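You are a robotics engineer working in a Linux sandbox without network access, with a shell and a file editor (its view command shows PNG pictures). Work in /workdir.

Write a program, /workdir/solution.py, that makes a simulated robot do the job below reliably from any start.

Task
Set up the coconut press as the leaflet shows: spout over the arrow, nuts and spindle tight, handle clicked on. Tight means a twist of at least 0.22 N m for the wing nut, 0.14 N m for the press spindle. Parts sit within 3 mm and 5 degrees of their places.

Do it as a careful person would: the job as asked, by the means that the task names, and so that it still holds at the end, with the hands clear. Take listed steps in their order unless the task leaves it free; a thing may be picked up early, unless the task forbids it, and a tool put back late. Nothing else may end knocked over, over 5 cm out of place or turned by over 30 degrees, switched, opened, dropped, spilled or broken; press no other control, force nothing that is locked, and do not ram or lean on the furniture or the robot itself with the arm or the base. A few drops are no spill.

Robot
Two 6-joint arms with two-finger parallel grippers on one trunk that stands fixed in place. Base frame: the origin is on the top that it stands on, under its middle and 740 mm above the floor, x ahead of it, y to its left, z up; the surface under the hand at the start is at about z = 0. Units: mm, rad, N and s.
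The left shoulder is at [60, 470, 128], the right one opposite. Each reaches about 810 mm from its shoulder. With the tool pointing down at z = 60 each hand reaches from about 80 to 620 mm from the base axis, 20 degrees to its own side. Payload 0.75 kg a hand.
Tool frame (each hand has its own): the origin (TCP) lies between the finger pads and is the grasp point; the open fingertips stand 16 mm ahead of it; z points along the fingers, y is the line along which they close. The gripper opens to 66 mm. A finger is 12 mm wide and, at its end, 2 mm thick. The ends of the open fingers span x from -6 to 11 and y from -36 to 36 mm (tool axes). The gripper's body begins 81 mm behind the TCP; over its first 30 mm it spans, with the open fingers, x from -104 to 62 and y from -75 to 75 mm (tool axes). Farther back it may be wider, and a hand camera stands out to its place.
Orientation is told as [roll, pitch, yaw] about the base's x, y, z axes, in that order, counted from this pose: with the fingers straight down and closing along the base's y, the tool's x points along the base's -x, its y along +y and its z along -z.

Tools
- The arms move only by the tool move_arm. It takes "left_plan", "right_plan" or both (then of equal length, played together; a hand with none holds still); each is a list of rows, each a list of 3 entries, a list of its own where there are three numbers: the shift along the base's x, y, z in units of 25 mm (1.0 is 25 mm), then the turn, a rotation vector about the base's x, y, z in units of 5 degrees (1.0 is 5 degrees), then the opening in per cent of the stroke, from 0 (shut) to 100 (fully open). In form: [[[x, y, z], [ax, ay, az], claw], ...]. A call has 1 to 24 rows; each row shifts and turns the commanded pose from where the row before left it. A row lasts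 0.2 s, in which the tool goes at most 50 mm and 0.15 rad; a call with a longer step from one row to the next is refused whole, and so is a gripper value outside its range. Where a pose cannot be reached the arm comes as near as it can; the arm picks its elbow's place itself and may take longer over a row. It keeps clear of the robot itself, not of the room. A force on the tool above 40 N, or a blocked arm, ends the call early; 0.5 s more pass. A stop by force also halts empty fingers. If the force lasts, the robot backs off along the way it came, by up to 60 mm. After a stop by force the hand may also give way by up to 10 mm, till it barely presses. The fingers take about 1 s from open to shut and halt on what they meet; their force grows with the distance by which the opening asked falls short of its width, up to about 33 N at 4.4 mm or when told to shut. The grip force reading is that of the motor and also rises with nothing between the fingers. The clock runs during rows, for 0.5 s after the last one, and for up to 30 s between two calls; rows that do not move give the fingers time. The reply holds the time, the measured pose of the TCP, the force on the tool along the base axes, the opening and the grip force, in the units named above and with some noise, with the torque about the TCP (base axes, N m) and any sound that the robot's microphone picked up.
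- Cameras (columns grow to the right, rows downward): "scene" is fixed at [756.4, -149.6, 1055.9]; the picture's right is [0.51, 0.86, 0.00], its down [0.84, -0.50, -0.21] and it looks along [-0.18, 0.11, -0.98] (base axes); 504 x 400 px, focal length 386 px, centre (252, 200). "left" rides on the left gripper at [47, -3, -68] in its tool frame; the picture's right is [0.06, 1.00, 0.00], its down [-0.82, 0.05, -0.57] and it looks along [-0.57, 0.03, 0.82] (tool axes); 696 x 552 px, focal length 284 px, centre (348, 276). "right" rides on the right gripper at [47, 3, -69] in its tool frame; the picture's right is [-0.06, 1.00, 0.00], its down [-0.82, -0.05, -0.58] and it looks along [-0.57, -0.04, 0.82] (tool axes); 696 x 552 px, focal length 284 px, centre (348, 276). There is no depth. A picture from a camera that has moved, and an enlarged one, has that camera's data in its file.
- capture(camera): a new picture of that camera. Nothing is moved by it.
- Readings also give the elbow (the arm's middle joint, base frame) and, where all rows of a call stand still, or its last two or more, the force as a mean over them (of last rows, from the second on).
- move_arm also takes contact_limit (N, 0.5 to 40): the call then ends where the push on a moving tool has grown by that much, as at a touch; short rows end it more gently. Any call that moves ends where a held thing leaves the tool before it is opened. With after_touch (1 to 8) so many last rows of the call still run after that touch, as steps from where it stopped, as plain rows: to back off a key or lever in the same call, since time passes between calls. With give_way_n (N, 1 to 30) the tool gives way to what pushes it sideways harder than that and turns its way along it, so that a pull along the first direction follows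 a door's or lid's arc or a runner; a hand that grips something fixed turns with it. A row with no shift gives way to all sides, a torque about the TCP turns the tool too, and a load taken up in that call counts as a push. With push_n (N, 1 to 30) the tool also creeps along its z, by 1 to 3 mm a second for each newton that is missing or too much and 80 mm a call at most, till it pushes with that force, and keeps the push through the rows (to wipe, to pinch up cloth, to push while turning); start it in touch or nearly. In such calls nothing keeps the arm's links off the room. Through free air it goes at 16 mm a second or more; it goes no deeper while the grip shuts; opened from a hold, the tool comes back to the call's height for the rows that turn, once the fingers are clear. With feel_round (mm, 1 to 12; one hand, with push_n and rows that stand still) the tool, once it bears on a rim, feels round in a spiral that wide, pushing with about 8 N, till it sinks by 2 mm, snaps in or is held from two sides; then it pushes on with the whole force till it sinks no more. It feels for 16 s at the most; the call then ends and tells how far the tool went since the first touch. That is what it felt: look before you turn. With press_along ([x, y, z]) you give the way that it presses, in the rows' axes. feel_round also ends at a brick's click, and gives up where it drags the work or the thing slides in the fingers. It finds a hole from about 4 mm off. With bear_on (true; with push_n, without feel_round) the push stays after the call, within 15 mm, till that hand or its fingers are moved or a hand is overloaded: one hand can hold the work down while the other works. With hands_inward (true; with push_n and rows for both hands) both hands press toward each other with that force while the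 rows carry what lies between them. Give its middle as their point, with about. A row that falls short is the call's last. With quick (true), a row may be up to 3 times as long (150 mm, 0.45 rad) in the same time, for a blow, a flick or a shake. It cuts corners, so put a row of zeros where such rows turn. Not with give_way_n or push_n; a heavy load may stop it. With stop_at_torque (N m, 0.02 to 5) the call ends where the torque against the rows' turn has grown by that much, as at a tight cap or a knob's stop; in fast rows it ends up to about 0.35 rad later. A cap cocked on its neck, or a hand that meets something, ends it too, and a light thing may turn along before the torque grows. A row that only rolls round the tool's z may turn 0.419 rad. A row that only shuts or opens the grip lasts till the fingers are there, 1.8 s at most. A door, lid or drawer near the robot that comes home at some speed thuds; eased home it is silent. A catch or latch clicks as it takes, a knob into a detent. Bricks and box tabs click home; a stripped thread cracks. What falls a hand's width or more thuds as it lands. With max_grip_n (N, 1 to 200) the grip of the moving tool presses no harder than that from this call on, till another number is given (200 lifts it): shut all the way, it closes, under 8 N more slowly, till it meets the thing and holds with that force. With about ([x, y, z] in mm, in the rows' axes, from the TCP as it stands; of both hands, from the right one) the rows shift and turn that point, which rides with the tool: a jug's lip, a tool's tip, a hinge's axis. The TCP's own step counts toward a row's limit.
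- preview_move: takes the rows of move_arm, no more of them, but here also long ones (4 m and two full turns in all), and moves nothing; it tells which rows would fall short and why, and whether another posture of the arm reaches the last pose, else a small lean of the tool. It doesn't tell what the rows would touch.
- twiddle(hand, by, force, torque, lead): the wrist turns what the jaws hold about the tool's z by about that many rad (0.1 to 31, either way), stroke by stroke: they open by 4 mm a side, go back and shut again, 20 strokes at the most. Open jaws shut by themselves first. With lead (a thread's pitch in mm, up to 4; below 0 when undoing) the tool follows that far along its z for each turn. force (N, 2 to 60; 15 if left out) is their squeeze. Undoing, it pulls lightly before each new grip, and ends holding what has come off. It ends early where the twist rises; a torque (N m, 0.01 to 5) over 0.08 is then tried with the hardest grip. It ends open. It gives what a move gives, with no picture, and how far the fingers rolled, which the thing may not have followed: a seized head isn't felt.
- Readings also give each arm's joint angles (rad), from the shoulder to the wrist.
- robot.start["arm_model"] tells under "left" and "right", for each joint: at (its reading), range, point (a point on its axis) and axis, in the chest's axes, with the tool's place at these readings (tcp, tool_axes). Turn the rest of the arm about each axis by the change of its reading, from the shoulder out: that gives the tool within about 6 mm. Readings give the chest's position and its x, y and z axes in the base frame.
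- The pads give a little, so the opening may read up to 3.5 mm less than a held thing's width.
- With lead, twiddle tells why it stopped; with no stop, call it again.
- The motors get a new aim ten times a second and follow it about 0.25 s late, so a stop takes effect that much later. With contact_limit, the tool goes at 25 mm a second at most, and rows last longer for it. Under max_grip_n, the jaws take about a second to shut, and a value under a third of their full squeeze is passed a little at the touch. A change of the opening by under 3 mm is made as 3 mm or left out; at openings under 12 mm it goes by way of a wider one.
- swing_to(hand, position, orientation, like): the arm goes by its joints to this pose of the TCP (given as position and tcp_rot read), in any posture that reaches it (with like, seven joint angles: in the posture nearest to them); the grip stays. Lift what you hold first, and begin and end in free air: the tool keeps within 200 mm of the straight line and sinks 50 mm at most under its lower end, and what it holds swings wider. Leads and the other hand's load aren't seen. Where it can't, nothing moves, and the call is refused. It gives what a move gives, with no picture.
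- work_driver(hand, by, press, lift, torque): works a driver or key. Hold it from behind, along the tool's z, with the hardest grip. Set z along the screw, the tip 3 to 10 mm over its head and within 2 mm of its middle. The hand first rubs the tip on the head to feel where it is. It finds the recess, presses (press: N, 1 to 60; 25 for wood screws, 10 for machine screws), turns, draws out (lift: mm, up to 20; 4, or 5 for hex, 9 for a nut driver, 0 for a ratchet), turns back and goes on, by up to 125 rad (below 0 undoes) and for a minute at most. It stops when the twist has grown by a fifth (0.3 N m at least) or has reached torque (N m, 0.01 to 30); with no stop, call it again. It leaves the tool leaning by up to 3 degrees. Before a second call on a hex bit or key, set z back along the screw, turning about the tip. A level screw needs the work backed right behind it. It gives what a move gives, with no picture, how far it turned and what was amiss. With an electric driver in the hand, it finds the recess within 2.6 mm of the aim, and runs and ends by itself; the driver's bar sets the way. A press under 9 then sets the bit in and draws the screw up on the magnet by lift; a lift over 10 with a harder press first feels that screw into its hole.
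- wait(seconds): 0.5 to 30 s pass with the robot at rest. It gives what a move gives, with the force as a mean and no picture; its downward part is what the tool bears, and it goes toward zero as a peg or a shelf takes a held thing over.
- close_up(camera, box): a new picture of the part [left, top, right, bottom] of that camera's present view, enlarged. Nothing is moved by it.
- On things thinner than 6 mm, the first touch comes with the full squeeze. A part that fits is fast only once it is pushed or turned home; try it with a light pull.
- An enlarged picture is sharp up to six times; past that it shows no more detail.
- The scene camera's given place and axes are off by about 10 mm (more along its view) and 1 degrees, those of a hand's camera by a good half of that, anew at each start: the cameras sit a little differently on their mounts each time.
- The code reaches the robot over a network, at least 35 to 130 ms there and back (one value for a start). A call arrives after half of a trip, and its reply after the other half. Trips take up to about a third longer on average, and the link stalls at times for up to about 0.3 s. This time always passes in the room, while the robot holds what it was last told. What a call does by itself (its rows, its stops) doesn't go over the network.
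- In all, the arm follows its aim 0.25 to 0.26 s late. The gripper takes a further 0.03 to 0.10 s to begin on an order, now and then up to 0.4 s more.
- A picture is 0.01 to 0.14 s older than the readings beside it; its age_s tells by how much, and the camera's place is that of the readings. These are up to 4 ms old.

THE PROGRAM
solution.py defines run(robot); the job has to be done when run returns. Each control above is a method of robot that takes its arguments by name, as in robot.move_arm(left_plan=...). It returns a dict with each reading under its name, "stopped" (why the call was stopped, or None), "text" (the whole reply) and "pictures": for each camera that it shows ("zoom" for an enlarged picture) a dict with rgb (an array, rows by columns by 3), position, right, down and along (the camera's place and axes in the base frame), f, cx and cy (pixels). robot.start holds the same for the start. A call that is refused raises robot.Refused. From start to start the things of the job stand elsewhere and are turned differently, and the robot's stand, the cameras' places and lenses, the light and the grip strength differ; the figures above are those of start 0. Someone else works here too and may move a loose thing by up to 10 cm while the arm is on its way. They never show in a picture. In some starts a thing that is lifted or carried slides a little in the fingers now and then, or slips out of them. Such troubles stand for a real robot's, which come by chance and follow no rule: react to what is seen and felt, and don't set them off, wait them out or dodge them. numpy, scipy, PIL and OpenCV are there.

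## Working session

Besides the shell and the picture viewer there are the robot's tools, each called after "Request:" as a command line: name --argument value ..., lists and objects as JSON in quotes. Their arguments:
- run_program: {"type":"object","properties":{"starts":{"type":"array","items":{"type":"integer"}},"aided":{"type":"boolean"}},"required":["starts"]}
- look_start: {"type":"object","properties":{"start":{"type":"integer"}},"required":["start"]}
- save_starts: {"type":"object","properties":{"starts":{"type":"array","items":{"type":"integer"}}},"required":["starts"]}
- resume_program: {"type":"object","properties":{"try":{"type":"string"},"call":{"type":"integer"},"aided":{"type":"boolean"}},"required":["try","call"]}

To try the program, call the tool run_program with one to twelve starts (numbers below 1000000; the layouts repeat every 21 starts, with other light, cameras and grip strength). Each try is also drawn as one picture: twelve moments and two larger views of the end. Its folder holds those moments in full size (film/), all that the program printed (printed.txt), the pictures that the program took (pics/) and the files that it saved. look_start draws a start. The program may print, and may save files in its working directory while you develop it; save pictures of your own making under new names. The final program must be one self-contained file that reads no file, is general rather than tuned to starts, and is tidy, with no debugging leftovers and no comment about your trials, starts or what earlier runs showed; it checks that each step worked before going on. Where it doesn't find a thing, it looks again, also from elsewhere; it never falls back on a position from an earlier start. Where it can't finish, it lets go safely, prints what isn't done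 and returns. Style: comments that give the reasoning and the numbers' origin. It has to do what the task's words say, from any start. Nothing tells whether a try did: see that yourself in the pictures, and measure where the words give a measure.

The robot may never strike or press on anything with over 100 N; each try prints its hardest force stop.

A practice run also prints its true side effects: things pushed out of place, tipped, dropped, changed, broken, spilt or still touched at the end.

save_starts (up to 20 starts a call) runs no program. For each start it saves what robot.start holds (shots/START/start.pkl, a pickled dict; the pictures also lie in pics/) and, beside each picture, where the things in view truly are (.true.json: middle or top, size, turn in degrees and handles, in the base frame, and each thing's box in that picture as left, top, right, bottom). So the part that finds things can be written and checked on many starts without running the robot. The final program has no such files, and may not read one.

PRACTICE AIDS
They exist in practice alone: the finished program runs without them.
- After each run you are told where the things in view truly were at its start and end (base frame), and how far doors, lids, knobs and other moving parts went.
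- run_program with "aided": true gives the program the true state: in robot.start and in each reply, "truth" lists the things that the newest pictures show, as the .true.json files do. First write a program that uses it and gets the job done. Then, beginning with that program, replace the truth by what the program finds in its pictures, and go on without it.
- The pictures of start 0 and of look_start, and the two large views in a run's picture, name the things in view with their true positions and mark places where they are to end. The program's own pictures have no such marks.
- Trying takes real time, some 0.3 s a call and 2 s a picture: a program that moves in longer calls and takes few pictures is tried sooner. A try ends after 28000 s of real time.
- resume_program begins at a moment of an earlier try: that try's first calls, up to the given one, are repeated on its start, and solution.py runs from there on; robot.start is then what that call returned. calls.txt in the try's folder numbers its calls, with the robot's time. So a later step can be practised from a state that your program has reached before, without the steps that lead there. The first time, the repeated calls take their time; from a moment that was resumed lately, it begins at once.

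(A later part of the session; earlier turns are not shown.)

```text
  File "solution.py", line 2087, in run
    try: script(job)
         ~~~~~~^^^^^
  File "solution.py", line 2078, in standard
    job.persist(job.mount,thing,seat); job.done=k+1; dump(job,f"{k+1}{thing.name.split()[-1]}")
    ~~~~~~~~~~~^^^^^^^^^^^^^^^^^^^^^^
  File "solution.py", line 1947, in persist
    raise last
  File "solution.py", line 1942, in persist
    self.recover()
    ~~~~~~~~~~~~^^
  File "solution.py", line 2045, in g
    r=f(self,*a,**k)
  File "solution.py", line 1614, in recover
    self.set_down(arm)
    ~~~~~~~~~~~~~^^^^^
  File "solution.py", line 1626, in set_down
    self.lower(arm, place)
    ~~~~~~~~~~^^^^^^^^^^^^
  File "solution.py", line 2045, in g
    r=f(self,*a,**k)
  File "solution.py", line 1569, in lower
    self.travel(arm, arm.carrying(over(seat.rise)))
    ~~~~~~~~~~~^^^^^^^^^^^^^^^^^^^^^^^^^^^^^^^^^^^^
  File "solution.py", line 1324, in travel
    for leg in Room(self, arm).route(goal):
               ~~~~~~~~~~~~~~~~~~~~~^^^^^^
  File "solution.py", line 1171, in route
    raise Trouble(f'the {arm.side} arm finds no free way')
<run_path>.Trouble: the left arm finds no free way
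== fail done at call 216, sim 415s real 534s

start 14: the program ran to its end; ended at 1222 s after 732 calls; force stops 0; side effects: none; picture: runs/040_start14/film.png
truly, at the start (base frame, mm): coconut press base middle [519.0, 77.0, 80.0], turned 87.0 degrees; drip pan middle [604.0, -168.0, 23.0], turned 100.0 degrees; pierced basket middle [405.0, -316.0, 45.0], turned -85.0 degrees; grated coconut bundle middle [499.0, -329.0, 38.0], turned -122.0 degrees; pressing plate middle [631.0, -348.0, 28.0], turned -93.0 degrees; cross beam middle [628.0, 312.0, 41.0], turned 88.0 degrees; wing nut middle [545.0, 250.0, 40.0], turned 88.0 degrees; wing nut middle [548.0, 325.0, 40.0], turned 88.0 degrees; press spindle middle [470.0, 397.0, 49.0], turned 88.0 degrees; red press handle middle [447.0, 288.0, 37.0], turned 88.0 degrees; coconut press leaflet middle [188.0, 48.0, 133.0], turned 96.0 degrees; press parts board middle [533.0, -270.0, 5.0], turned 92.0 degrees
truly, at the end (base frame, mm): coconut press base middle [362.0, 20.0, 80.0], turned 97.0 degrees; drip pan middle [376.0, 22.0, 31.0], turned 97.0 degrees; pierced basket middle [361.0, 20.0, 57.0], turned 29.0 degrees; grated coconut bundle middle [363.0, 21.0, 50.0], turned -101.0 degrees; pressing plate middle [360.0, 19.0, 95.0], turned -56.0 degrees; cross beam middle [362.0, 20.0, 145.0], turned 97.0 degrees; wing nut middle [353.0, 92.0, 162.0], turned 13.0 degrees; wing nut middle [370.0, -51.0, 162.0], turned 10.0 degrees; press spindle middle [362.0, 20.0, 158.0], turned 39.0 degrees; red press handle middle [362.0, 20.0, 196.0], turned 130.0 degrees; press parts rack middle [528.0, 335.0, 15.0], turned 88.0 degrees; press parts board middle [533.0, -270.0, 5.0],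 turned 92.0 degrees
xy [-0.2 -0.4] TRUE rel [  0.   0. 170.] yaw -58.0 tilt 0
   [588] SEATED spindle tilt 0.6 yaw 0.0 off 0.2 h 11.4 xy [-0.3 -0.4] TRUE rel [  0.   0. 170.] yaw -58.0 tilt 0
   [596] SEATED spindle tilt 0.6 yaw 0.0 off 0.3 h 10.9 xy [-0.5 -0.5] TRUE rel [  0.   0. 169.] yaw -111.0 tilt 0
   [611] SEATED spindle tilt 0.6 yaw 0.0 off 0.3 h 8.7 xy [-0.5 -0.6] TRUE rel [  0.   0. 167.] yaw -25.0 tilt 0
   [626] SEATED spindle tilt 0.8 yaw 0.0 off 0.3 h 5.5 xy [-0.7 -0.6] TRUE rel [  0.   0. 164.] yaw -21.0 tilt 0
   [642] SEATED spindle tilt 0.8 yaw 0.0 off 0.4 h 2.5 xy [-0.5 -0.9] TRUE rel [  0.   0. 161.] yaw -25.0 tilt 0
   [669] SEATED spindle tilt 0.9 yaw 0.0 off 0.4 h -0.5 xy [-0.3 -1. ] TRUE rel [  0.   0. 158.] yaw -26.0 tilt 0
   [672] STOPPED stopped in row 3 (left hand): the torque grew by the amount asked; the commanded pose is now the measured one
   stroke False q5 -0.42 twist -0.03 gap 31.1
   [675] SEATED spindle tilt 0.8 yaw 0.0 off 0.5 h -0.4 xy [-0.4 -1. ] TRUE rel [  0.   0. 158.] yaw -42.0 tilt 0
   [675] tighten drag 0.08: 0.18/9.4 0.26/9.4 0.28/9.4 0.31/9.4 0.32/9.4 0.30/9.4 0.46/9.7 -> True lean 5
   [688] SEATED spindle tilt 0.7 yaw 0.0 off 0.5 h -0.6 xy [-0.7 -0.7] TRUE rel [  0.   0. 158.] yaw -58.0 tilt 0
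== 8spindle done at call 689, sim 1158s real 1608s
[689] take handle left lean 20/0 at [446.5 288.   29. ]
   gap 22.8 32.7
   [707] left sees spindle 0.46 n23 NO moved [ 0.  0. -0.] [-0.5  0.  -0.5] err [-1.9  0.8 -0.3] yaw 0.1 tilt 0.5/0
   [707] l tilt 0.1 yaw -0.1 off 0.8 h 28.1 xy [0.3 0.7] f [ 3.1 -5.2  1.7]
   [711] left sees spindle 0.51 n25 moved [ 0.  -0.1  0. ] [-0.7 -0.2 -0.1] err [-2.   0.8 -0.3] yaw 0.1 tilt 0.4/0
   [711] l tilt 0.6 yaw -0.2 off 0.9 h 18.4 xy [-0. -1.] f [ 1.1 -2.6  0.9]
   [715] left sees spindle 0.54 n31 moved [ 0. -0. -0.] [-0.4  0.3 -0.1] err [-2.   0.8 -0.3] yaw 0.1 tilt 0.4/0
   [715] l tilt 0.2 yaw -0.1 off 0.2 h 1.1 xy [0.1 0.1] f [ 2.9 -5.9  1.8]
   [719] left sees handle 0.80 n225 moved [-0.1  0.3  0. ] [-1.5 -1.   0.1] err [-0.8  0.  -0.4] yaw -0.0 tilt 0.4/0
   [719] left sees spindle 0.52 n37 moved [-0. -0.  0.] [-0.2 -0.3  0.2] err [-2.1  0.8 -0.3] yaw 0.1 tilt 0.4/0
   [719] SEATED handle tilt 0.3 yaw -0.1 off 0.6 h 0.9 xy [ 0.5 -0.2] TRUE rel [ -1.   0. 197.] yaw 32.0 tilt 0
   [723] SEATED handle tilt 0.9 yaw -0.2 off 0.3 h 0.7 xy [-0.  -0.4] TRUE rel [ -1.   0. 197.] yaw 32.0 tilt 0
   [728] heard: snap
   [729] pressed 20 {}
== 9handle done at call 730, sim 1216s real 1670s
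ALL DONE

start 15: the program ran to its end; ended at 1461 s after 738 calls; force stops 0; side effects: none; picture: runs/040_start15/film.png
truly, at the start (base frame, mm): coconut press base middle [512.0, 75.0, 80.0], turned 96.0 degrees; drip pan middle [624.0, -151.0, 23.0], turned -112.0 degrees; pierced basket middle [407.0, -312.0, 45.0], turned 96.0 degrees; grated coconut bundle middle [466.0, -178.0, 38.0], turned 87.0 degrees; pressing plate middle [608.0, -352.0, 28.0], turned -33.0 degrees; cross beam middle [644.0, 323.0, 41.0], turned 93.0 degrees; wing nut middle [567.0, 254.0, 40.0], turned 93.0 degrees; wing nut middle [564.0, 329.0, 40.0], turned 93.0 degrees; press spindle middle [481.0, 395.0, 49.0], turned 93.0 degrees; red press handle middle [466.0, 285.0, 37.0], turned 93.0 degrees; coconut press leaflet middle [208.0, 50.0, 133.0], turned 90.0 degrees; press parts board middle [548.0, -242.0, 5.0], turned 87.0 degrees; press parts rack middle [543.0, 338.0, 15.0], turned 93.0 degrees
truly, at the end (base frame, mm): coconut press base middle [380.0, 25.0, 80.0], turned 88.0 degrees; drip pan middle [394.0, 25.0, 31.0], turned 87.0 degrees; pierced basket middle [379.0, 25.0, 57.0], turned -161.0 degrees; grated coconut bundle middle [379.0, 28.0, 50.0], turned 100.0 degrees; pressing plate middle [378.0, 24.0, 95.0], turned -66.0 degrees; cross beam middle [380.0, 26.0, 145.0], turned 87.0 degrees; wing nut middle [320.0, 210.0, 8.0], turned 96.0 degrees; wing nut middle [376.0, -47.0, 162.0], turned 10.0 degrees; press spindle middle [481.0, 395.0, 49.0], turned 93.0 degrees; red press handle middle [466.0, 285.0, 37.0], turned 93.0 degrees; press parts rack middle [543.0, 338.0, 15.0], turned 93.0 degrees; press parts board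 middle [548.0, -242.0, 5.0], turned 87.0 degrees
se [384.6  94.  197.9] 
   search wing nut False [384.6  94.  197.9] 
   search wing nut False [384.6  94.  197.9] 
   search wing nut False [384.6  94.  197.9] 
   search wing nut False [384.6  94.  197.9] 
   search wing nut False [384.6  94.  197.9] 
Mishap: the wing nut was not found.
[572] recover
[579] find wing nut
   search wing nut False [384.6  94.  197.9] 
   search wing nut False [384.6  94.  197.9] 
   search wing nut False [384.6  94.  197.9] 
   search wing nut False [384.6  94.  197.9] 
   search wing nut False [384.6  94.  197.9] 
   search wing nut False [384.6  94.  197.9] 
   search wing nut False [384.6  94.  197.9] 
   search wing nut False [384.6  94.  197.9] 
   search wing nut False [384.6  94.  197.9] 
Mishap: the wing nut was not found.
[628] recover
[635] find wing nut
   search wing nut False [384.6  94.  197.9] 
   search wing nut False [384.6  94.  197.9] 
   search wing nut False [384.6  94.  197.9] 
   search wing nut False [384.6  94.  197.9] 
   search wing nut False [384.6  94.  197.9] 
   search wing nut False [384.6  94.  197.9] 
   search wing nut False [384.6  94.  197.9] 
   search wing nut False [384.6  94.  197.9] 
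   search wing nut False [384.6  94.  197.9] 
Mishap: the wing nut was not found.
[682] recover
[689] find wing nut
   search wing nut False [384.6  94.  197.9] 
   search wing nut False [384.6  94.  197.9] 
   search wing nut False [384.6  94.  197.9] 
   search wing nut False [384.6  94.  197.9] 
   search wing nut False [384.6  94.  197.9] 
   search wing nut False [384.6  94.  197.9] 
   search wing nut False [384.6  94.  197.9] 
   search wing nut False [384.6  94.  197.9] 
   search wing nut False [384.6  94.  197.9] 
Mishap: the wing nut was not found.
Traceback (most recent call last):
  File "solution.py", line 2087, in run
    try: script(job)
         ~~~~~~^^^^^
  File "solution.py", line 2078, in standard
    job.persist(job.mount,thing,seat); job.done=k+1; dump(job,f"{k+1}{thing.name.split()[-1]}")
    ~~~~~~~~~~~^^^^^^^^^^^^^^^^^^^^^^
  File "solution.py", line 1947, in persist
    raise last
  File "solution.py", line 1943, in persist
    return step(*arguments)
  File "solution.py", line 1901, in mount
    self.find(thing)
    ~~~~~~~~~^^^^^^^
  File "solution.py", line 2045, in g
    r=f(self,*a,**k)
  File "solution.py", line 1405, in find
    raise Trouble(f'the {thing.name} was not found')
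<run_path>.Trouble: the wing nut was not found
== fail done at call 738, sim 1461s real 1647s

start 16: the program ran to its end; ended at 1215 s after 820 calls; force stops 0; side effects: none; picture: runs/040_start16/film.png
truly, at the start (base frame, mm): coconut press base middle [519.0, 87.0, 80.0], turned 90.0 degrees; drip pan middle [657.0, -183.0, 23.0], turned 36.0 degrees; pierced basket middle [418.0, -281.0, 45.0], turned -60.0 degrees; grated coconut bundle middle [461.0, -188.0, 38.0], turned 87.0 degrees; pressing plate middle [567.0, -336.0, 28.0], turned -113.0 degrees; cross beam middle [652.0, 322.0, 41.0], turned 91.0 degrees; wing nut middle [573.0, 256.0, 40.0], turned 91.0 degrees; wing nut middle [572.0, 331.0, 40.0], turned 91.0 degrees; press spindle middle [491.0, 400.0, 49.0], turned 91.0 degrees; red press handle middle [473.0, 290.0, 37.0], turned 91.0 degrees; coconut press leaflet middle [196.0, 58.0, 133.0], turned 88.0 degrees; press parts board middle [542.0, -253.0, 5.0], turned 87.0 degrees
truly, at the end (base frame, mm): coconut press base middle [362.0, 29.0, 80.0], turned 87.0 degrees; drip pan middle [378.0, 28.0, 31.0], turned 87.0 degrees; pierced basket middle [362.0, 29.0, 57.0], turned 13.0 degrees; grated coconut bundle middle [364.0, 31.0, 50.0], turned 98.0 degrees; pressing plate middle [361.0, 29.0, 95.0], turned -145.0 degrees; cross beam middle [362.0, 29.0, 145.0], turned 88.0 degrees; wing nut middle [359.0, -43.0, 162.0], turned 12.0 degrees; wing nut middle [365.0, 101.0, 162.0], turned 20.0 degrees; press spindle middle [362.0, 29.0, 158.0], turned 118.0 degrees; red press handle middle [362.0, 29.0, 196.0], turned 118.0 degrees; press parts rack middle [552.0, 341.0, 15.0], turned 91.0 degrees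; press parts board middle [542.0, -253.0, 5.0], turned 87.0 degrees
1.   0. 169.] yaw -10.0 tilt 0
   [682] left sees base 0.54 n120 moved [-0.1  0.   0.1] [ 0.  -0.2  0.3] err [-0.9 -1.  -0. ] yaw 0.4 tilt 0.0/0
   [682] SEATED spindle tilt 0.6 yaw 0.0 off 0.4 h 8.2 xy [-0.3  0.8] TRUE rel [  0.   0. 167.] yaw 77.0 tilt 0
   [699] left sees base 0.53 n126 moved [-0.1  0.1  0.1] [-0.2 -0.2  0.2] err [-0.9 -1.  -0. ] yaw 0.4 tilt 0.0/0
   [699] SEATED spindle tilt 0.6 yaw 0.0 off 0.6 h 5.4 xy [-0.2  1. ] TRUE rel [  0.   0. 164.] yaw 78.0 tilt 0
   [719] left sees base 0.52 n126 moved [-0.   0.1  0.1] [-0.1 -0.   0.3] err [-0.9 -1.  -0. ] yaw 0.4 tilt 0.0/0
   [719] SEATED spindle tilt 0.6 yaw 0.0 off 0.6 h 2.4 xy [-0.1  1. ] TRUE rel [  0.   0. 161.] yaw 79.0 tilt 0
   [742] SEATED spindle tilt 0.7 yaw 0.0 off 0.5 h -0.7 xy [-0.1  1.1] TRUE rel [  0.   0. 158.] yaw 79.0 tilt 0
   [745] STOPPED stopped in row 3 (left hand): the torque grew by the amount asked; the commanded pose is now the measured one
   stroke False q5 -0.29 twist -0.08 gap 31.1
   [748] SEATED spindle tilt 0.8 yaw 0.0 off 0.4 h -0.8 xy [0.1 1. ] TRUE rel [  0.   0. 158.] yaw 51.0 tilt 0
   [748] tighten drag 0.08: 0.17/30.4 0.26/30.4 0.30/30.4 0.26/30.4 0.32/30.4 0.28/30.4 0.34/30.4 0.34/30.4 0.28/30.7 0.33/30.7 0.39/30.7 -> True lean 0
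   [772] SEATED spindle tilt 0.6 yaw 0.0 off 0.5 h -0.6 xy [0.5 0.9] TRUE rel [  0.   0. 158.] yaw 31.0 tilt 0
== 8spindle done at call 773, sim 1152s real 1604s
[773] take handle left lean 20/0 at [471.9 288.4  29. ]
   gap 22.9 32.7
   [788] left sees spindle 0.51 n19 moved [ 0.  0. -0.] [-0.1 -0.2  0. ] err [-0.8 -0.7 -0.1] yaw -0.3 tilt 0.7/0
   [788] l tilt 0.2 yaw 0.0 off 0.8 h 29.6 xy [-0.8 -0. ] f [ 4.3 -5.2  1.7]
   [791] left sees spindle 0.54 n22 moved [0.  0.1 0. ] [-0.  -0.1  0.4] err [-0.8 -0.7 -0.1] yaw -0.3 tilt 0.7/0
   [791] l tilt 0.2 yaw 0.1 off 0.4 h 19.6 xy [0.  0.4] f [ 2.  -2.8  1.2]
   [799] left sees spindle 0.54 n23 moved [ 0. -0. -0.] [-0.2 -0.4 -0.3] err [-0.8 -0.7 -0.1] yaw -0.3 tilt 0.7/0
   [799] l tilt 0.3 yaw -0.0 off 0.4 h 1.7 xy [-0.   0.4] f [ 3.2 -6.1  1.9]
   [803] left sees spindle 0.52 n34 moved [0. 0. 0.] [0.2 0.6 0.3] err [-0.8 -0.7 -0.1] yaw -0.3 tilt 0.7/0
   [803] SEATED handle tilt 0.4 yaw -0.0 off 0.2 h 1.0 xy [-0.2  0.1] TRUE rel [  0.   0. 197.] yaw 31.0 tilt 0
   [807] SEATED handle tilt 0.8 yaw -0.0 off 0.5 h 0.8 xy [-0.3  0.2] TRUE rel [  0.   0. 197.] yaw 31.0 tilt 0
   [815] heard: snap
   [816] pressed 20 {}
== 9handle done at call 817, sim 1208s real 1669s
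ALL DONE

start 17: the program ran to its end; ended at 1256 s after 824 calls; force stops 0; side effects: none; picture: runs/040_start17/film.png
truly, at the start (base frame, mm): coconut press base middle [513.0, 69.0, 80.0], turned 95.0 degrees; drip pan middle [662.0, -174.0, 23.0], turned 104.0 degrees; pierced basket middle [420.0, -343.0, 45.0], turned 87.0 degrees; grated coconut bundle middle [510.0, -338.0, 38.0], turned -42.0 degrees; pressing plate middle [619.0, -348.0, 28.0], turned 43.0 degrees; cross beam middle [657.0, 334.0, 41.0], turned 91.0 degrees; wing nut middle [578.0, 268.0, 40.0], turned 91.0 degrees; wing nut middle [577.0, 343.0, 40.0], turned 91.0 degrees; press spindle middle [496.0, 412.0, 49.0], turned 91.0 degrees; red press handle middle [478.0, 302.0, 37.0], turned 91.0 degrees; coconut press leaflet middle [202.0, 80.0, 133.0], turned 91.0 degrees; press parts board middle [543.0, -245.0, 5.0], turned 88.0 degrees; press parts rack middle [557.0, 353.0, 15.0], turned 91.0 degrees
truly, at the end (base frame, mm): coconut press base middle [372.0, 30.0, 80.0], turned 90.0 degrees; drip pan middle [386.0, 31.0, 31.0], turned 91.0 degrees; pierced basket middle [371.0, 31.0, 57.0], turned -167.0 degrees; grated coconut bundle middle [371.0, 28.0, 50.0], turned -30.0 degrees; pressing plate middle [370.0, 30.0, 95.0], turned 12.0 degrees; cross beam middle [372.0, 30.0, 145.0], turned 90.0 degrees; wing nut middle [372.0, -42.0, 162.0], turned 1.0 degrees; wing nut middle [371.0, 102.0, 162.0], turned 1.0 degrees; press spindle middle [372.0, 30.0, 158.0], turned 31.0 degrees; red press handle middle [372.0, 30.0, 196.0], turned 121.0 degrees; press parts rack middle [557.0, 353.0, 15.0], turned 91.0 degrees; press parts board middle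 [543.0, -245.0, 5.0], turned 88.0 degrees
E rel [  0.   0. 167.] yaw -13.0 tilt 0
   [716] SEATED spindle tilt 0.5 yaw 0.0 off 0.6 h 5.5 xy [-0.1  1. ] TRUE rel [  0.   0. 164.] yaw -13.0 tilt 0
   [737] SEATED spindle tilt 0.5 yaw 0.0 off 0.6 h 2.6 xy [-0.  1.] TRUE rel [  0.   0. 161.] yaw -11.0 tilt 0
   [753] SEATED spindle tilt 0.6 yaw 0.0 off 0.6 h -0.4 xy [-0.1  1. ] TRUE rel [  0.   0. 158.] yaw -15.0 tilt 0
   [758] STOPPED stopped in row 3 (left hand): the torque grew by the amount asked; the commanded pose is now the measured one
   stroke False q5 -0.27 twist 0.17 gap 31.1
   [761] SEATED spindle tilt 0.7 yaw 0.0 off 0.6 h -0.4 xy [0.  1.2] TRUE rel [  0.   0. 158.] yaw -42.0 tilt 0
   [761] tighten drag 0.08: 0.22/9.4 0.19/9.4 0.27/9.4 0.25/9.4 0.30/9.4 0.24/9.4 0.37/9.4 -> True lean 4
   [781] SEATED spindle tilt 0.6 yaw 0.0 off 0.7 h -0.1 xy [0.5 1. ] TRUE rel [  0.   0. 158.] yaw -59.0 tilt 0
== 8spindle done at call 782, sim 1189s real 1664s
[782] take handle left lean 20/0 at [482.4 297.9  29. ]
   gap 22.8 31.4
   [795] left sees spindle 0.47 n21 NO moved [ 0.1 -0.   0. ] [-0.1  0.4  0. ] err [ 2. -2. -0.] yaw -0.8 tilt 0.7/0
   [795] l tilt 0.5 yaw -0.0 off 1.8 h 27.5 xy [-0.8 -1.6] f [ 4.1 -5.2  1.5]
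   [799] left sees spindle 0.46 n22 NO moved [-0.1  0.  -0. ] [-0.1  0.4 -0.3] err [ 2. -2. -0.] yaw -0.8 tilt 0.7/0
   [799] l tilt 0.4 yaw -0.2 off 0.1 h 18.9 xy [0.1 0.1] f [-0.4  0.2 -0.7]
   [806] left sees spindle 0.42 n20 NO moved [0. 0. 0.] [-0.4  0.6  0.3] err [ 2. -2. -0.] yaw -0.8 tilt 0.7/0
   [806] l tilt 0.3 yaw 0.1 off 0.5 h 21.4 xy [0.4 0.2] f [-2.1  0.9 -2.7]
   [808] STOPPED stopped in row 6 (left hand): it sank and bears again, or is held from two sides; the commanded pose is now the measured one
   [809] pressed 4 {'feel_round': 3}
   [810] left sees spindle 0.49 n24 NO moved [-0.1 -0.1 -0. ] [-0.9  0.1 -0.5] err [ 2. -2. -0.] yaw -0.8 tilt 0.7/0
   [810] l tilt 0.6 yaw 0.2 off 0.7 h 2.2 xy [-0.7 -0.3] f [-3.7  3.2 -2.5]
   [813] left sees handle 0.83 n216 moved [0.5 0.3 0.1] [-0.2  1.8 -2.5] err [ 3.1 -2.9 -0.9] yaw -0.5 tilt 0.2/0
   [813] left sees spindle 0.52 n35 moved [-0.  0.  0.] [ 0.3 -0.1  0.3] err [ 2. -2.  0.] yaw -0.8 tilt 0.7/0
   [813] SEATED handle tilt 0.9 yaw 0.3 off 1.0 h 0.2 xy [-1.1 -0.3] TRUE rel [  0.   0. 197.] yaw 31.0 tilt 0
   [817] SEATED handle tilt 0.9 yaw 0.2 off 0.4 h 0.3 xy [-0.5  0.1] TRUE rel [  0.   0. 197.] yaw 31.0 tilt 0
   [819] heard: snap
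   [820] pressed 20 {}
== 9handle done at call 821, sim 1249s real 1732s
ALL DONE

start 18: the program ran to its end; ended at 1371 s after 843 calls; force stops 0; side effects: none; picture: runs/040_start18/film.png
truly, at the start (base frame, mm): coconut press base middle [509.0, 55.0, 80.0], turned 85.0 degrees; drip pan middle [549.0, -157.0, 23.0], turned -18.0 degrees; pierced basket middle [469.0, -301.0, 45.0], turned -16.0 degrees; grated coconut bundle middle [347.0, -306.0, 28.0], turned -167.0 degrees; pressing plate middle [562.0, -339.0, 28.0], turned 96.0 degrees; cross beam middle [642.0, 287.0, 41.0], turned 89.0 degrees; wing nut middle [560.0, 223.0, 40.0], turned 89.0 degrees; wing nut middle [562.0, 298.0, 40.0], turned 89.0 degrees; press spindle middle [483.0, 370.0, 49.0], turned 89.0 degrees; red press handle middle [461.0, 260.0, 37.0], turned 89.0 degrees; coconut press leaflet middle [187.0, 49.0, 133.0], turned 87.0 degrees; press parts rack middle [542.0, 309.0, 15.0], turned 89.0 degrees
truly, at the end (base frame, mm): coconut press base middle [355.0, 23.0, 80.0], turned 88.0 degrees; drip pan middle [370.0, 22.0, 31.0], turned 87.0 degrees; pierced basket middle [354.0, 23.0, 57.0], turned 55.0 degrees; grated coconut bundle middle [358.0, 21.0, 50.0], turned -75.0 degrees; pressing plate middle [354.0, 23.0, 95.0], turned 92.0 degrees; cross beam middle [355.0, 23.0, 145.0], turned 87.0 degrees; wing nut middle [358.0, 94.0, 162.0], turned 31.0 degrees; wing nut middle [352.0, -49.0, 162.0], turned 20.0 degrees; press spindle middle [355.0, 23.0, 158.0], turned 14.0 degrees; red press handle middle [355.0, 23.0, 196.0], turned 103.0 degrees; press parts rack middle [542.0, 309.0, 15.0], turned 89.0 degrees; press parts board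 middle [530.0, -235.0, 5.0], turned 90.0 degrees
ff 0.5 h -0.5 xy [ 0.  -0.9] TRUE rel [  0.   0. 158.] yaw -7.0 tilt 0
   [785] STOPPED stopped in row 6 (left hand): the torque grew by the amount asked; the commanded pose is now the measured one
   stroke False q5 0.25 twist -0.07 gap 31.2
   [788] left sees spindle 0.65 n126 moved [-0.1  0.9 -0.4] [-1.4 -1.  -0. ] err [-6.6  4.1 -0.4] yaw 0.3 tilt 0.3/0
   [788] SEATED spindle tilt 0.3 yaw 0.0 off 0.3 h -0.9 xy [-0.2 -0.4] TRUE rel [  0.   0. 158.] yaw -64.0 tilt 0
   [788] tighten drag 0.08: 0.23/9.6 0.33/9.6 0.30/9.6 0.27/9.6 0.40/9.6 -> True lean 0
   [802] left sees spindle 0.68 n155 moved [ 0.7  0.7 -0.3] [ 2.5  0.8 -1.2] err [-6.2  2.6 -1. ] yaw 0.1 tilt 1.4/0
   [802] left sees beam 0.78 n136 moved [-0.   0.3 -0.4] [ 2.1 -0.1 -1.1] err [-6.   3.9  0. ] yaw 0.5 tilt 0.2/0
   [802] SEATED spindle tilt 0.9 yaw 0.0 off 0.3 h -0.9 xy [-0.9  0.1] TRUE rel [  0.   0. 158.] yaw -74.0 tilt 0
== 8spindle done at call 803, sim 1309s real 1777s
[803] take handle left lean 20/0 at [453.7 263.6  29. ]
   [807] left sees handle 0.87 n223 moved [0.1 0.8 0.3] [2.1 0.8 0. ] err [-7.9  5.8  0. ] yaw 0.4 tilt 0.5/0
   gap 22.8 29.8
   [817] left sees spindle 0.46 n17 NO moved [ 0.  0. -0.] [-0.5 -0.2 -0.3] err [-6.   4.1 -0.3] yaw 0.4 tilt 0.9/0
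   [817] l tilt 0.6 yaw 0.3 off 3.4 h 30.2 xy [0.3 3.5] f [ 4.1 -4.3  2.7]
   [819] left sees spindle 0.47 n24 NO moved [0.1 0.  0. ] [-0.6  0.2  0.2] err [-6.   4.1 -0.3] yaw 0.4 tilt 0.9/0
   [819] l tilt 0.2 yaw -0.1 off 1.6 h 21.9 xy [ 1.  -1.2] f [ 1.4 -0.9  0.3]
   [826] left sees spindle 0.51 n31 moved [ 0.1 -0.   0. ] [-1.1  0.1  1.2] err [-6.   4.2 -0.3] yaw 0.4 tilt 0.9/0
   [826] l tilt 0.8 yaw -0.0 off 1.1 h 0.9 xy [1.2 0.1] f [ 2.8 -3.   5.1]
   [830] left sees handle 0.84 n216 moved [-0.4  1.   0. ] [ 0.4 -0.6  1.5] err [-6.1  3.3 -0.3] yaw 0.3 tilt 0.9/0
   [830] left sees spindle 0.50 n36 moved [0. 0. 0.] [-0.5  0.1  0.4] err [-6.   4.2 -0.3] yaw 0.4 tilt 0.9/0
   [830] SEATED handle tilt 1.7 yaw -0.1 off 0.5 h 0.9 xy [ 0.7 -0.1] TRUE rel [  0.   0. 197.] yaw 16.0 tilt 0
   [834] left sees handle 0.77 n164 moved [ 0.3 -0.4 -0.5] [-2.6  0.2 -2.2] err [-5.9  1.9 -1.9] yaw -0.2 tilt 0.5/0
   [834] left sees spindle 0.54 n26 moved [ 0.1  0.  -0. ] [1.4 0.8 0. ] err [-6.   3.9 -0.4] yaw 0.4 tilt 1.0/0
   [834] SEATED handle tilt 1.2 yaw -0.4 off 0.7 h 0.2 xy [ 0.6 -0.6] TRUE rel [  0.   0. 197.] yaw 16.0 tilt 0
   [838] heard: snap
   [839] pressed 20 {}
== 9handle done at call 840, sim 1363s real 1840s
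ALL DONE

start 19: the program ran to its end; ended at 1139 s after 612 calls; force stops 0; side effects: none; picture: runs/040_start19/film.png
truly, at the start (base frame, mm): coconut press base middle [515.0, 67.0, 80.0], turned 96.0 degrees; drip pan middle [637.0, -161.0, 23.0], turned -153.0 degrees; pierced basket middle [382.0, -298.0, 45.0], turned -133.0 degrees; grated coconut bundle middle [517.0, -184.0, 38.0], turned -88.0 degrees; pressing plate middle [593.0, -318.0, 28.0], turned -104.0 degrees; cross beam middle [654.0, 304.0, 41.0], turned 88.0 degrees; wing nut middle [571.0, 242.0, 40.0], turned 88.0 degrees; wing nut middle [574.0, 317.0, 40.0], turned 88.0 degrees; press spindle middle [497.0, 390.0, 49.0], turned 88.0 degrees; red press handle middle [473.0, 281.0, 37.0], turned 88.0 degrees; coconut press leaflet middle [185.0, 39.0, 133.0], turned 95.0 degrees; press parts board middle [530.0, -235.0, 5.0], turned 90.0 degrees
truly, at the end (base frame, mm): coconut press base middle [356.0, 25.0, 80.0], turned 94.0 degrees; drip pan middle [371.0, 28.0, 31.0], turned 94.0 degrees; pierced basket middle [355.0, 25.0, 57.0], turned -110.0 degrees; pressing plate middle [355.0, 25.0, 95.0], turned -144.0 degrees; cross beam middle [356.0, 26.0, 145.0], turned 95.0 degrees; wing nut middle [571.0, 242.0, 40.0], turned 88.0 degrees; wing nut middle [362.0, -46.0, 162.0], turned 4.0 degrees; press spindle middle [497.0, 390.0, 49.0], turned 88.0 degrees; red press handle middle [473.0, 281.0, 37.0], turned 88.0 degrees; press parts rack middle [555.0, 328.0, 15.0], turned 88.0 degrees; press parts board middle [530.0, -235.0, 5.0], turned 90.0 degrees
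71. 169.] yaw -220.0 tilt 0
   [531] right sees base 0.71 n169 moved [0.1 0.1 0.7] [-0.2  1.5 -0.6] err [ 0.7  1.1 -0.1] yaw 0.9 tilt 0.0/0
   [531] SEATED wing nut tilt 0.6 yaw 0.0 off 0.5 h 5.6 xy [ 0.1 -0.3] TRUE rel [  6. -71. 167.] yaw -40.0 tilt 0
   [550] right sees wing nut 0.77 n199 moved [-0.1 -0.2 -4.4] [ 1.5 -0.5 -0.4] err [ 0.9  0.2 -0.2] yaw 0.8 tilt 0.7/0
   [550] right sees base 0.70 n182 moved [ 0.1  0.3 -0. ] [-1.   0.9 -0.9] err [ 0.7  1.  -0.1] yaw 0.9 tilt 0.0/0
   [550] SEATED wing nut tilt 0.5 yaw 0.0 off 0.3 h 3.2 xy [ 0.1 -0.2] TRUE rel [  6. -71. 165.] yaw -39.0 tilt 0
   [572] SEATED wing nut tilt 0.8 yaw 0.0 off 0.4 h 0.7 xy [ 0.2 -0.3] TRUE rel [  6. -71. 162.] yaw -39.0 tilt 0
   [575] STOPPED stopped in row 4 (right hand): the torque grew by the amount asked; the commanded pose is now the measured one
   stroke False q5 -0.87 twist -0.04 gap 36.7
   [578] SEATED wing nut tilt 0.4 yaw 0.0 off 0.2 h 0.8 xy [ 0.2 -0.1] TRUE rel [  6. -71. 162.] yaw -81.0 tilt 0
   [578] tighten drag 0.08: 0.05/23.8 0.02/23.8 0.04/23.8 0.01/23.8 0.08/23.8 0.05/23.8 0.08/24.1 0.27/24.5 0.33/24.5 0.15/24.8 0.36/25.2 0.41/25.2 0.47/25.5 -> True lean 1
   [598] SEATED wing nut tilt 0.3 yaw 0.0 off 0.3 h 0.4 xy [ 0.2 -0.1] TRUE rel [  6. -71. 162.] yaw -90.0 tilt 0
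== 6nut done at call 599, sim 1119s real 1400s
Mishap: the wing nut is out of reach.
[599] recover
Mishap: the wing nut is out of reach.
[606] recover
Mishap: the wing nut is out of reach.
[608] recover
Mishap: the wing nut is out of reach.
[610] recover
Mishap: the wing nut is out of reach.
Traceback (most recent call last):
  File "solution.py", line 2087, in run
    try: script(job)
         ~~~~~~^^^^^
  File "solution.py", line 2078, in standard
    job.persist(job.mount,thing,seat); job.done=k+1; dump(job,f"{k+1}{thing.name.split()[-1]}")
    ~~~~~~~~~~~^^^^^^^^^^^^^^^^^^^^^^
  File "solution.py", line 1947, in persist
    raise last
  File "solution.py", line 1943, in persist
    return step(*arguments)
  File "solution.py", line 1903, in mount
    arm = self.bring(thing, seat)
  File "solution.py", line 1634, in bring
    place, (arm, grasp) = (seat, plan) if plan else plan_stopover(self, thing, seat)
                                                    ~~~~~~~~~~~~~^^^^^^^^^^^^^^^^^^^
  File "solution.py", line 1300, in plan_stopover
    raise Trouble(f'the {thing.name} is out of reach')
<run_path>.Trouble: the wing nut is out of reach
== fail done at call 612, sim 1139s real 1418s

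start 21: the program ran to its end; ended at 1125 s after 707 calls; force stops 0; side effects: none; picture: runs/040_start21/film.png
truly, at the start (base frame, mm): coconut press base middle [500.0, 50.0, 80.0], turned 90.0 degrees; drip pan middle [614.0, -185.0, 23.0], turned 90.0 degrees; pierced basket middle [363.0, -310.0, 40.0], turned 53.0 degrees; grated coconut bundle middle [635.0, -81.0, 28.0], turned 158.0 degrees; pressing plate middle [571.0, -330.0, 28.0], turned -142.0 degrees; cross beam middle [639.0, 299.0, 41.0], turned 84.0 degrees; wing nut middle [553.0, 243.0, 40.0], turned 84.0 degrees; wing nut middle [561.0, 318.0, 40.0], turned 84.0 degrees; press spindle middle [489.0, 396.0, 49.0], turned 84.0 degrees; red press handle middle [457.0, 289.0, 37.0], turned 84.0 degrees; coconut press leaflet middle [186.0, 49.0, 133.0], turned 89.0 degrees; press parts board middle [544.0, -240.0, 5.0], turned 90.0 degrees; press parts rack middle [542.0, 330.0, 15.0], turned 84.0 degrees
truly, at the end (base frame, mm): coconut press base middle [354.0, 24.0, 80.0], turned 90.0 degrees; drip pan middle [369.0, 24.0, 31.0], turned 90.0 degrees; pierced basket middle [354.0, 24.0, 57.0], turned 159.0 degrees; grated coconut bundle middle [354.0, 22.0, 50.0], turned 144.0 degrees; pressing plate middle [353.0, 25.0, 95.0], turned -97.0 degrees; cross beam middle [355.0, 24.0, 145.0], turned 90.0 degrees; wing nut middle [354.0, -48.0, 162.0], turned -17.0 degrees; wing nut middle [354.0, 96.0, 162.0], turned 8.0 degrees; press spindle middle [355.0, 24.0, 158.0], turned 119.0 degrees; red press handle middle [355.0, 24.0, 196.0], turned 119.0 degrees; press parts rack middle [542.0, 330.0, 15.0], turned 84.0 degrees; press parts board middle [544.0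, -240.0, 5.0], turned 90.0 degrees
 0.4 h 2.2 xy [-1.   0.4] TRUE rel [  1.   0. 161.] yaw 73.0 tilt 0
   [633] SEATED spindle tilt 1.0 yaw 0.0 off 0.4 h -0.8 xy [-1.1  0.4] TRUE rel [  1.   0. 158.] yaw 74.0 tilt 0
   [637] STOPPED stopped in row 3 (left hand): the torque grew by the amount asked; the commanded pose is now the measured one
   stroke False q5 -0.35 twist -0.09 gap 31.0
   [640] SEATED spindle tilt 1.0 yaw 0.0 off 0.5 h -0.7 xy [-1.1  0.5] TRUE rel [  1.   0. 158.] yaw 47.0 tilt 0
   [640] tighten drag 0.07: 0.18/9.3 0.20/9.5 0.25/9.5 0.30/9.5 0.25/9.5 0.28/9.5 0.29/9.5 0.45/9.7 -> True lean 0
   [657] left sees base 0.60 n89 moved [ 0.1 -0.5  0.1] [1.5 0.5 0.4] err [-9.3 -1.7 -0. ] yaw 0.0 tilt 0.0/0
   [657] SEATED spindle tilt 0.8 yaw 0.0 off 0.5 h -1.0 xy [-0.7  0.8] TRUE rel [  1.   0. 158.] yaw 29.0 tilt 0
== 8spindle done at call 658, sim 1058s real 1504s
[658] take handle left lean 10/0 at [448.7 285.5  29. ]
   [662] left sees handle 0.91 n203 moved [ 0.1  0.2 -0. ] [ 1.6  1.1 -0.3] err [-9.1 -1.9 -0.2] yaw -0.3 tilt 0.1/0
   gap 22.8 33.3
   [674] left sees spindle 0.47 n20 NO moved [ 0. -0. -0.] [ 0.2 -0.5 -0.2] err [-10.   -2.6  -0.9] yaw -0.0 tilt 0.7/0
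   [674] l tilt 0.2 yaw 0.5 off 2.0 h 28.4 xy [-1.3 -1.5] f [ 4.8 -7.7  2.1]
   [677] left sees spindle 0.50 n20 NO moved [ 0.  0. -0.] [ 0.3  0.1 -0.2] err [-10.   -2.6  -0.9] yaw -0.0 tilt 0.7/0
   [677] l tilt 0.1 yaw -0.1 off 1.0 h 20.5 xy [-0.3 -1. ] f [ 2.7 -4.2  1.3]
   [683] left sees spindle 0.50 n18 moved [ 0. -0.  0.] [-0.   0.2  0.2] err [-10.   -2.6  -0.9] yaw -0.0 tilt 0.7/0
   [683] l tilt 0.5 yaw 0.1 off 0.6 h 3.6 xy [ 0.2 -0.6] f [ 3.4 -5.5  3.1]
   [687] left sees spindle 0.53 n18 moved [ 0. -0. -0.] [ 0.2 -0.2 -0.1] err [-9.9 -2.6 -0.9] yaw -0.0 tilt 0.8/0
   [687] l tilt 0.5 yaw 0.0 off 0.9 h 3.5 xy [0.9 0.3] f [-1.3 -0.1 -1.3]
   [690] left sees handle 0.78 n195 moved [-0.5 -0.8 -0. ] [ 0.9 -0.1 -3.5] err [-10.1  -0.7   0.7] yaw 0.0 tilt 1.3/0
   [690] SEATED handle tilt 1.0 yaw 0.1 off 1.3 h 2.6 xy [1.4 0.3] TRUE rel [  1.  -1. 197.] yaw 29.0 tilt 0
   [694] left sees handle 0.76 n141 moved [ 0.7  1.2 -0.3] [-1.7  0.  -1.5] err [-10.   -1.   -0.4] yaw -0.2 tilt 1.0/0
   [694] left sees spindle 0.52 n25 moved [-0.1 -0.1  0. ] [ 0.4 -0.5 -0.1] err [-9.9 -2.7 -0.9] yaw -0.0 tilt 0.8/0
   [694] SEATED handle tilt 0.3 yaw -0.0 off 0.8 h 1.4 xy [0.4 0.7] TRUE rel [  1.  -1. 197.] yaw 29.0 tilt 0
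   [702] heard: snap
   [703] pressed 20 {}
== 9handle done at call 704, sim 1118s real 1577s
ALL DONE

start 23: the program ran to its end; ended at 1179 s after 733 calls; force stops 0; side effects: none; picture: runs/040_start23/film.png
truly, at the start (base frame, mm): coconut press base middle [511.0, 13.0, 80.0], turned 89.0 degrees; drip pan middle [574.0, -207.0, 23.0], turned -103.0 degrees; pierced basket middle [416.0, -317.0, 45.0], turned 13.0 degrees; grated coconut bundle middle [552.0, -352.0, 38.0], turned 175.0 degrees; pressing plate middle [639.0, -368.0, 28.0], turned -70.0 degrees; cross beam middle [630.0, 260.0, 41.0], turned 87.0 degrees; wing nut middle [548.0, 199.0, 40.0], turned 87.0 degrees; wing nut middle [551.0, 274.0, 40.0], turned 87.0 degrees; press spindle middle [474.0, 347.0, 49.0], turned 87.0 degrees; red press handle middle [449.0, 238.0, 37.0], turned 87.0 degrees
truly, at the end (base frame, mm): coconut press base middle [343.0, 28.0, 80.0], turned 90.0 degrees; drip pan middle [358.0, 28.0, 31.0], turned 90.0 degrees; pierced basket middle [343.0, 28.0, 57.0], turned 118.0 degrees; pressing plate middle [342.0, 29.0, 95.0], turned -41.0 degrees; cross beam middle [343.0, 27.0, 145.0], turned 90.0 degrees; wing nut middle [342.0, 100.0, 162.0], turned 28.0 degrees; wing nut middle [343.0, -44.0, 162.0], turned 4.0 degrees; press spindle middle [343.0, 27.0, 158.0], turned 32.0 degrees; red press handle middle [343.0, 27.0, 196.0], turned 122.0 degrees; press parts board middle [530.0, -285.0, 5.0], turned 90.0 degrees; press parts rack middle [531.0, 285.0, 15.0], turned 87.0 degrees
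 0. ] err [-1.  -2.2 -0. ] yaw -0.2 tilt 0.0/0
   [621] SEATED spindle tilt 0.8 yaw 0.0 off 0.5 h 5.4 xy [ 0.3 -1. ] TRUE rel [  0.  -1. 164.] yaw -14.0 tilt 0
   [640] SEATED spindle tilt 0.7 yaw 0.0 off 0.5 h 2.5 xy [ 0.3 -1. ] TRUE rel [  0.  -1. 161.] yaw -13.0 tilt 0
   [655] left sees base 0.55 n115 moved [0. 0. 0.] [-0.  -0.  -0.1] err [-1.  -2.2 -0. ] yaw -0.2 tilt 0.0/0
   [655] SEATED spindle tilt 0.7 yaw 0.0 off 0.6 h -0.4 xy [ 0.1 -1.1] TRUE rel [  0.  -1. 158.] yaw -12.0 tilt 0
   [660] STOPPED stopped in row 3 (left hand): the torque grew by the amount asked; the commanded pose is now the measured one
   stroke False q5 -0.28 twist -0.14 gap 31.0
   [663] SEATED spindle tilt 0.7 yaw 0.0 off 0.6 h -0.4 xy [-0.1 -1.2] TRUE rel [  0.  -1. 158.] yaw -40.0 tilt 0
   [663] tighten drag 0.09: 0.21/9.4 0.28/9.4 0.23/9.4 0.27/9.4 0.27/9.4 0.30/9.4 0.30/9.4 0.53/9.7 -> True lean 0
   [679] SEATED spindle tilt 0.6 yaw 0.0 off 0.6 h -0.3 xy [-0.5 -1. ] TRUE rel [  0.  -1. 158.] yaw -58.0 tilt 0
== 8spindle done at call 680, sim 1108s real 1557s
[680] take handle left lean 10/0 at [450.4 234.5  29. ]
   [684] left sees handle 0.83 n215 moved [ 0.  -0.4  0.1] [ 0.5  1.1 -1.1] err [ 0.4 -3.1 -0.6] yaw 0.2 tilt 0.2/0
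   gap 22.7 33.1
   [697] left sees spindle 0.47 n17 NO moved [0. 0. 0.] [-0.2 -0.1 -0. ] err [-0.8 -1.5  0.2] yaw -0.4 tilt 0.7/0
   [697] l tilt 0.3 yaw 0.4 off 2.3 h 27.7 xy [ 2.3 -0.3] f [ 5.8 -6.4  2. ]
   [700] left sees spindle 0.47 n23 NO moved [-0.  -0.1 -0. ] [-0.2  0.3  0.1] err [-0.9 -1.5  0.2] yaw -0.4 tilt 0.7/0
   [700] l tilt 0.3 yaw -0.1 off 1.3 h 19.4 xy [-0.6 -1.2] f [ 2.5 -3.4  1.2]
   [711] left sees spindle 0.52 n28 moved [0. 0. 0.] [-0.2  0.2  1. ] err [-0.9 -1.5  0.3] yaw -0.4 tilt 0.7/0
   [711] l tilt 0.2 yaw 0.1 off 0.6 h 3.7 xy [-0.  -0.7] f [ 4.9 -6.5  1.2]
   [715] left sees handle 0.78 n206 moved [-1.7 -0.3  0.3] [-0.4 -0.  -3.2] err [-1.1 -2.8  0.2] yaw -0.0 tilt 1.2/0
   [715] left sees spindle 0.54 n27 moved [-0.  -0.1 -0. ] [-0.2 -0.7 -0.5] err [-0.9 -1.6  0.3] yaw -0.4 tilt 0.7/0
   [715] SEATED handle tilt 1.5 yaw 0.4 off 0.3 h 1.0 xy [0.5 0. ] TRUE rel [  1.   0. 197.] yaw 32.0 tilt 0
   [720] left sees spindle 0.53 n25 moved [ 0.  -0.1 -0. ] [ 0.5 -0.5  0.1] err [-0.8 -1.6  0.2] yaw -0.4 tilt 0.7/0
   [720] SEATED handle tilt 0.6 yaw 0.0 off 0.3 h 0.6 xy [0.1 0.2] TRUE rel [  1.   0. 197.] yaw 32.0 tilt 0
   [728] heard: snap
   [729] pressed 20 {}
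== 9handle done at call 730, sim 1172s real 1630s
ALL DONE

start 26: the program ran to its end; ended at 1187 s after 760 calls; force stops 0; side effects: none; picture: runs/040_start26/film.png
truly, at the start (base frame, mm): coconut press base middle [536.0, 78.0, 80.0], turned 95.0 degrees; drip pan middle [633.0, -144.0, 23.0], turned -174.0 degrees; pierced basket middle [407.0, -336.0, 45.0], turned -143.0 degrees; grated coconut bundle middle [445.0, -175.0, 38.0], turned 90.0 degrees; pressing plate middle [554.0, -341.0, 28.0], turned -13.0 degrees; cross beam middle [653.0, 341.0, 41.0], turned 97.0 degrees; wing nut middle [581.0, 267.0, 40.0], turned 97.0 degrees; wing nut middle [573.0, 342.0, 40.0], turned 97.0 degrees; press spindle middle [485.0, 402.0, 49.0], turned 97.0 degrees; red press handle middle [478.0, 290.0, 37.0], turned 97.0 degrees; coconut press leaflet middle [188.0, 51.0, 133.0], turned 87.0 degrees; press parts board middle [530.0, -235.0, 5.0], turned 90.0 degrees
truly, at the end (base frame, mm): coconut press base middle [358.0, 35.0, 80.0], turned 87.0 degrees; drip pan middle [372.0, 34.0, 31.0], turned 87.0 degrees; pierced basket middle [357.0, 34.0, 57.0], turned -40.0 degrees; pressing plate middle [356.0, 35.0, 95.0], turned 30.0 degrees; cross beam middle [358.0, 35.0, 145.0], turned 86.0 degrees; wing nut middle [354.0, -37.0, 162.0], turned 13.0 degrees; wing nut middle [361.0, 106.0, 162.0], turned 15.0 degrees; press spindle middle [358.0, 35.0, 158.0], turned 27.0 degrees; red press handle middle [358.0, 35.0, 196.0], turned 117.0 degrees; press parts rack middle [552.0, 349.0, 15.0], turned 97.0 degrees; press parts board middle [530.0, -235.0, 5.0], turned 90.0 degrees
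l tilt 0.1 yaw 0.0 off 1.0 h 50.0 xy [ 0.8 -0.5] f [-1.   0.5 -2.1]
   [588] l tilt 0.2 yaw 0.0 off 0.1 h 10.9 xy [-0.1 -0.3] f [ 3.9 -4.9  1.8]
   [592] SEATED spindle tilt 0.3 yaw 0.0 off 0.1 h 10.4 xy [ 0.  -0.3] TRUE rel [  0.   0. 170.] yaw -61.0 tilt 0
   [597] SEATED spindle tilt 0.5 yaw 0.0 off 0.1 h 10.4 xy [ 0.  -0.5] TRUE rel [  0.   0. 170.] yaw -61.0 tilt 0
   [602] SEATED spindle tilt 0.5 yaw 0.0 off 0.1 h 9.9 xy [ 0.3 -0.3] TRUE rel [  0.   0. 169.] yaw -95.0 tilt 0
   [623] SEATED spindle tilt 0.4 yaw 0.0 off 0.1 h 7.7 xy [ 0.3 -0.3] TRUE rel [  0.   0. 167.] yaw -6.0 tilt 0
   [649] SEATED spindle tilt 0.4 yaw 0.0 off 0.1 h 4.7 xy [ 0.1 -0.3] TRUE rel [  0.   0. 164.] yaw -9.0 tilt 0
   [671] SEATED spindle tilt 0.3 yaw 0.0 off 0.1 h 1.7 xy [-0.  -0.2] TRUE rel [  0.   0. 161.] yaw -10.0 tilt 0
   [689] SEATED spindle tilt 0.5 yaw 0.0 off 0.1 h -1.3 xy [ 0.4 -0.2] TRUE rel [  0.   0. 158.] yaw -4.0 tilt 0
   [691] STOPPED stopped in row 4 (left hand): the torque grew by the amount asked; the commanded pose is now the measured one
   stroke False q5 -0.09 twist -0.12 gap 30.9
   [694] SEATED spindle tilt 0.6 yaw 0.0 off 0.3 h -1.2 xy [ 0.6 -0.5] TRUE rel [  0.   0. 158.] yaw -44.0 tilt 0
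   [694] tighten drag 0.07: 0.22/30.3 0.21/30.3 0.26/30.3 0.27/30.3 0.28/30.3 0.31/30.3 0.28/30.3 0.21/30.6 0.32/30.6 0.38/30.6 -> True lean 1
   [717] SEATED spindle tilt 0.1 yaw 0.0 off 0.3 h -1.2 xy [-0.2 -0.4] TRUE rel [  0.   0. 158.] yaw -60.0 tilt 0
== 8spindle done at call 718, sim 1126s real 1576s
[718] take handle left lean 10/0 at [479.  283.4  29. ]
   gap 22.8 33.4
   [732] l tilt 0.2 yaw 0.1 off 0.7 h 28.3 xy [0.5 0.6] f [ 3.5 -5.6  2.8]
   [735] left sees spindle 0.52 n21 moved [ 0.  -0.1 -0. ] [0.3 0.3 0. ] err [-1.6 -5.7 -0.7] yaw -0.6 tilt 0.4/0
   [735] l tilt 0.0 yaw 0.2 off 0.6 h 19.3 xy [-0.5  0.3] f [ 2.2 -3.8  1. ]
   [742] left sees spindle 0.53 n21 moved [-0.  -0.1  0. ] [ 0.1 -0.1  0.2] err [-1.6 -5.7 -0.7] yaw -0.6 tilt 0.4/0
   [742] l tilt 0.1 yaw 0.0 off 0.6 h 1.8 xy [ 0.5 -0.3] f [ 4.1 -6.   2.8]
   [746] left sees handle 0.86 n198 moved [ 0.  -0.5 -0. ] [3.1 0.1 0.2] err [-1.6 -5.5 -0.5] yaw -0.5 tilt 0.6/0
   [746] SEATED handle tilt 0.1 yaw 0.1 off 0.2 h 1.2 xy [ 0.2 -0.1] TRUE rel [  0.   0. 197.] yaw 30.0 tilt 0
   [750] SEATED handle tilt 0.9 yaw 0.2 off 0.5 h 1.2 xy [0.6 0. ] TRUE rel [  0.   0. 197.] yaw 30.0 tilt 0
   [755] heard: snap
   [756] pressed 20 {}
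== 9handle done at call 757, sim 1180s real 1638s
ALL DONE
```

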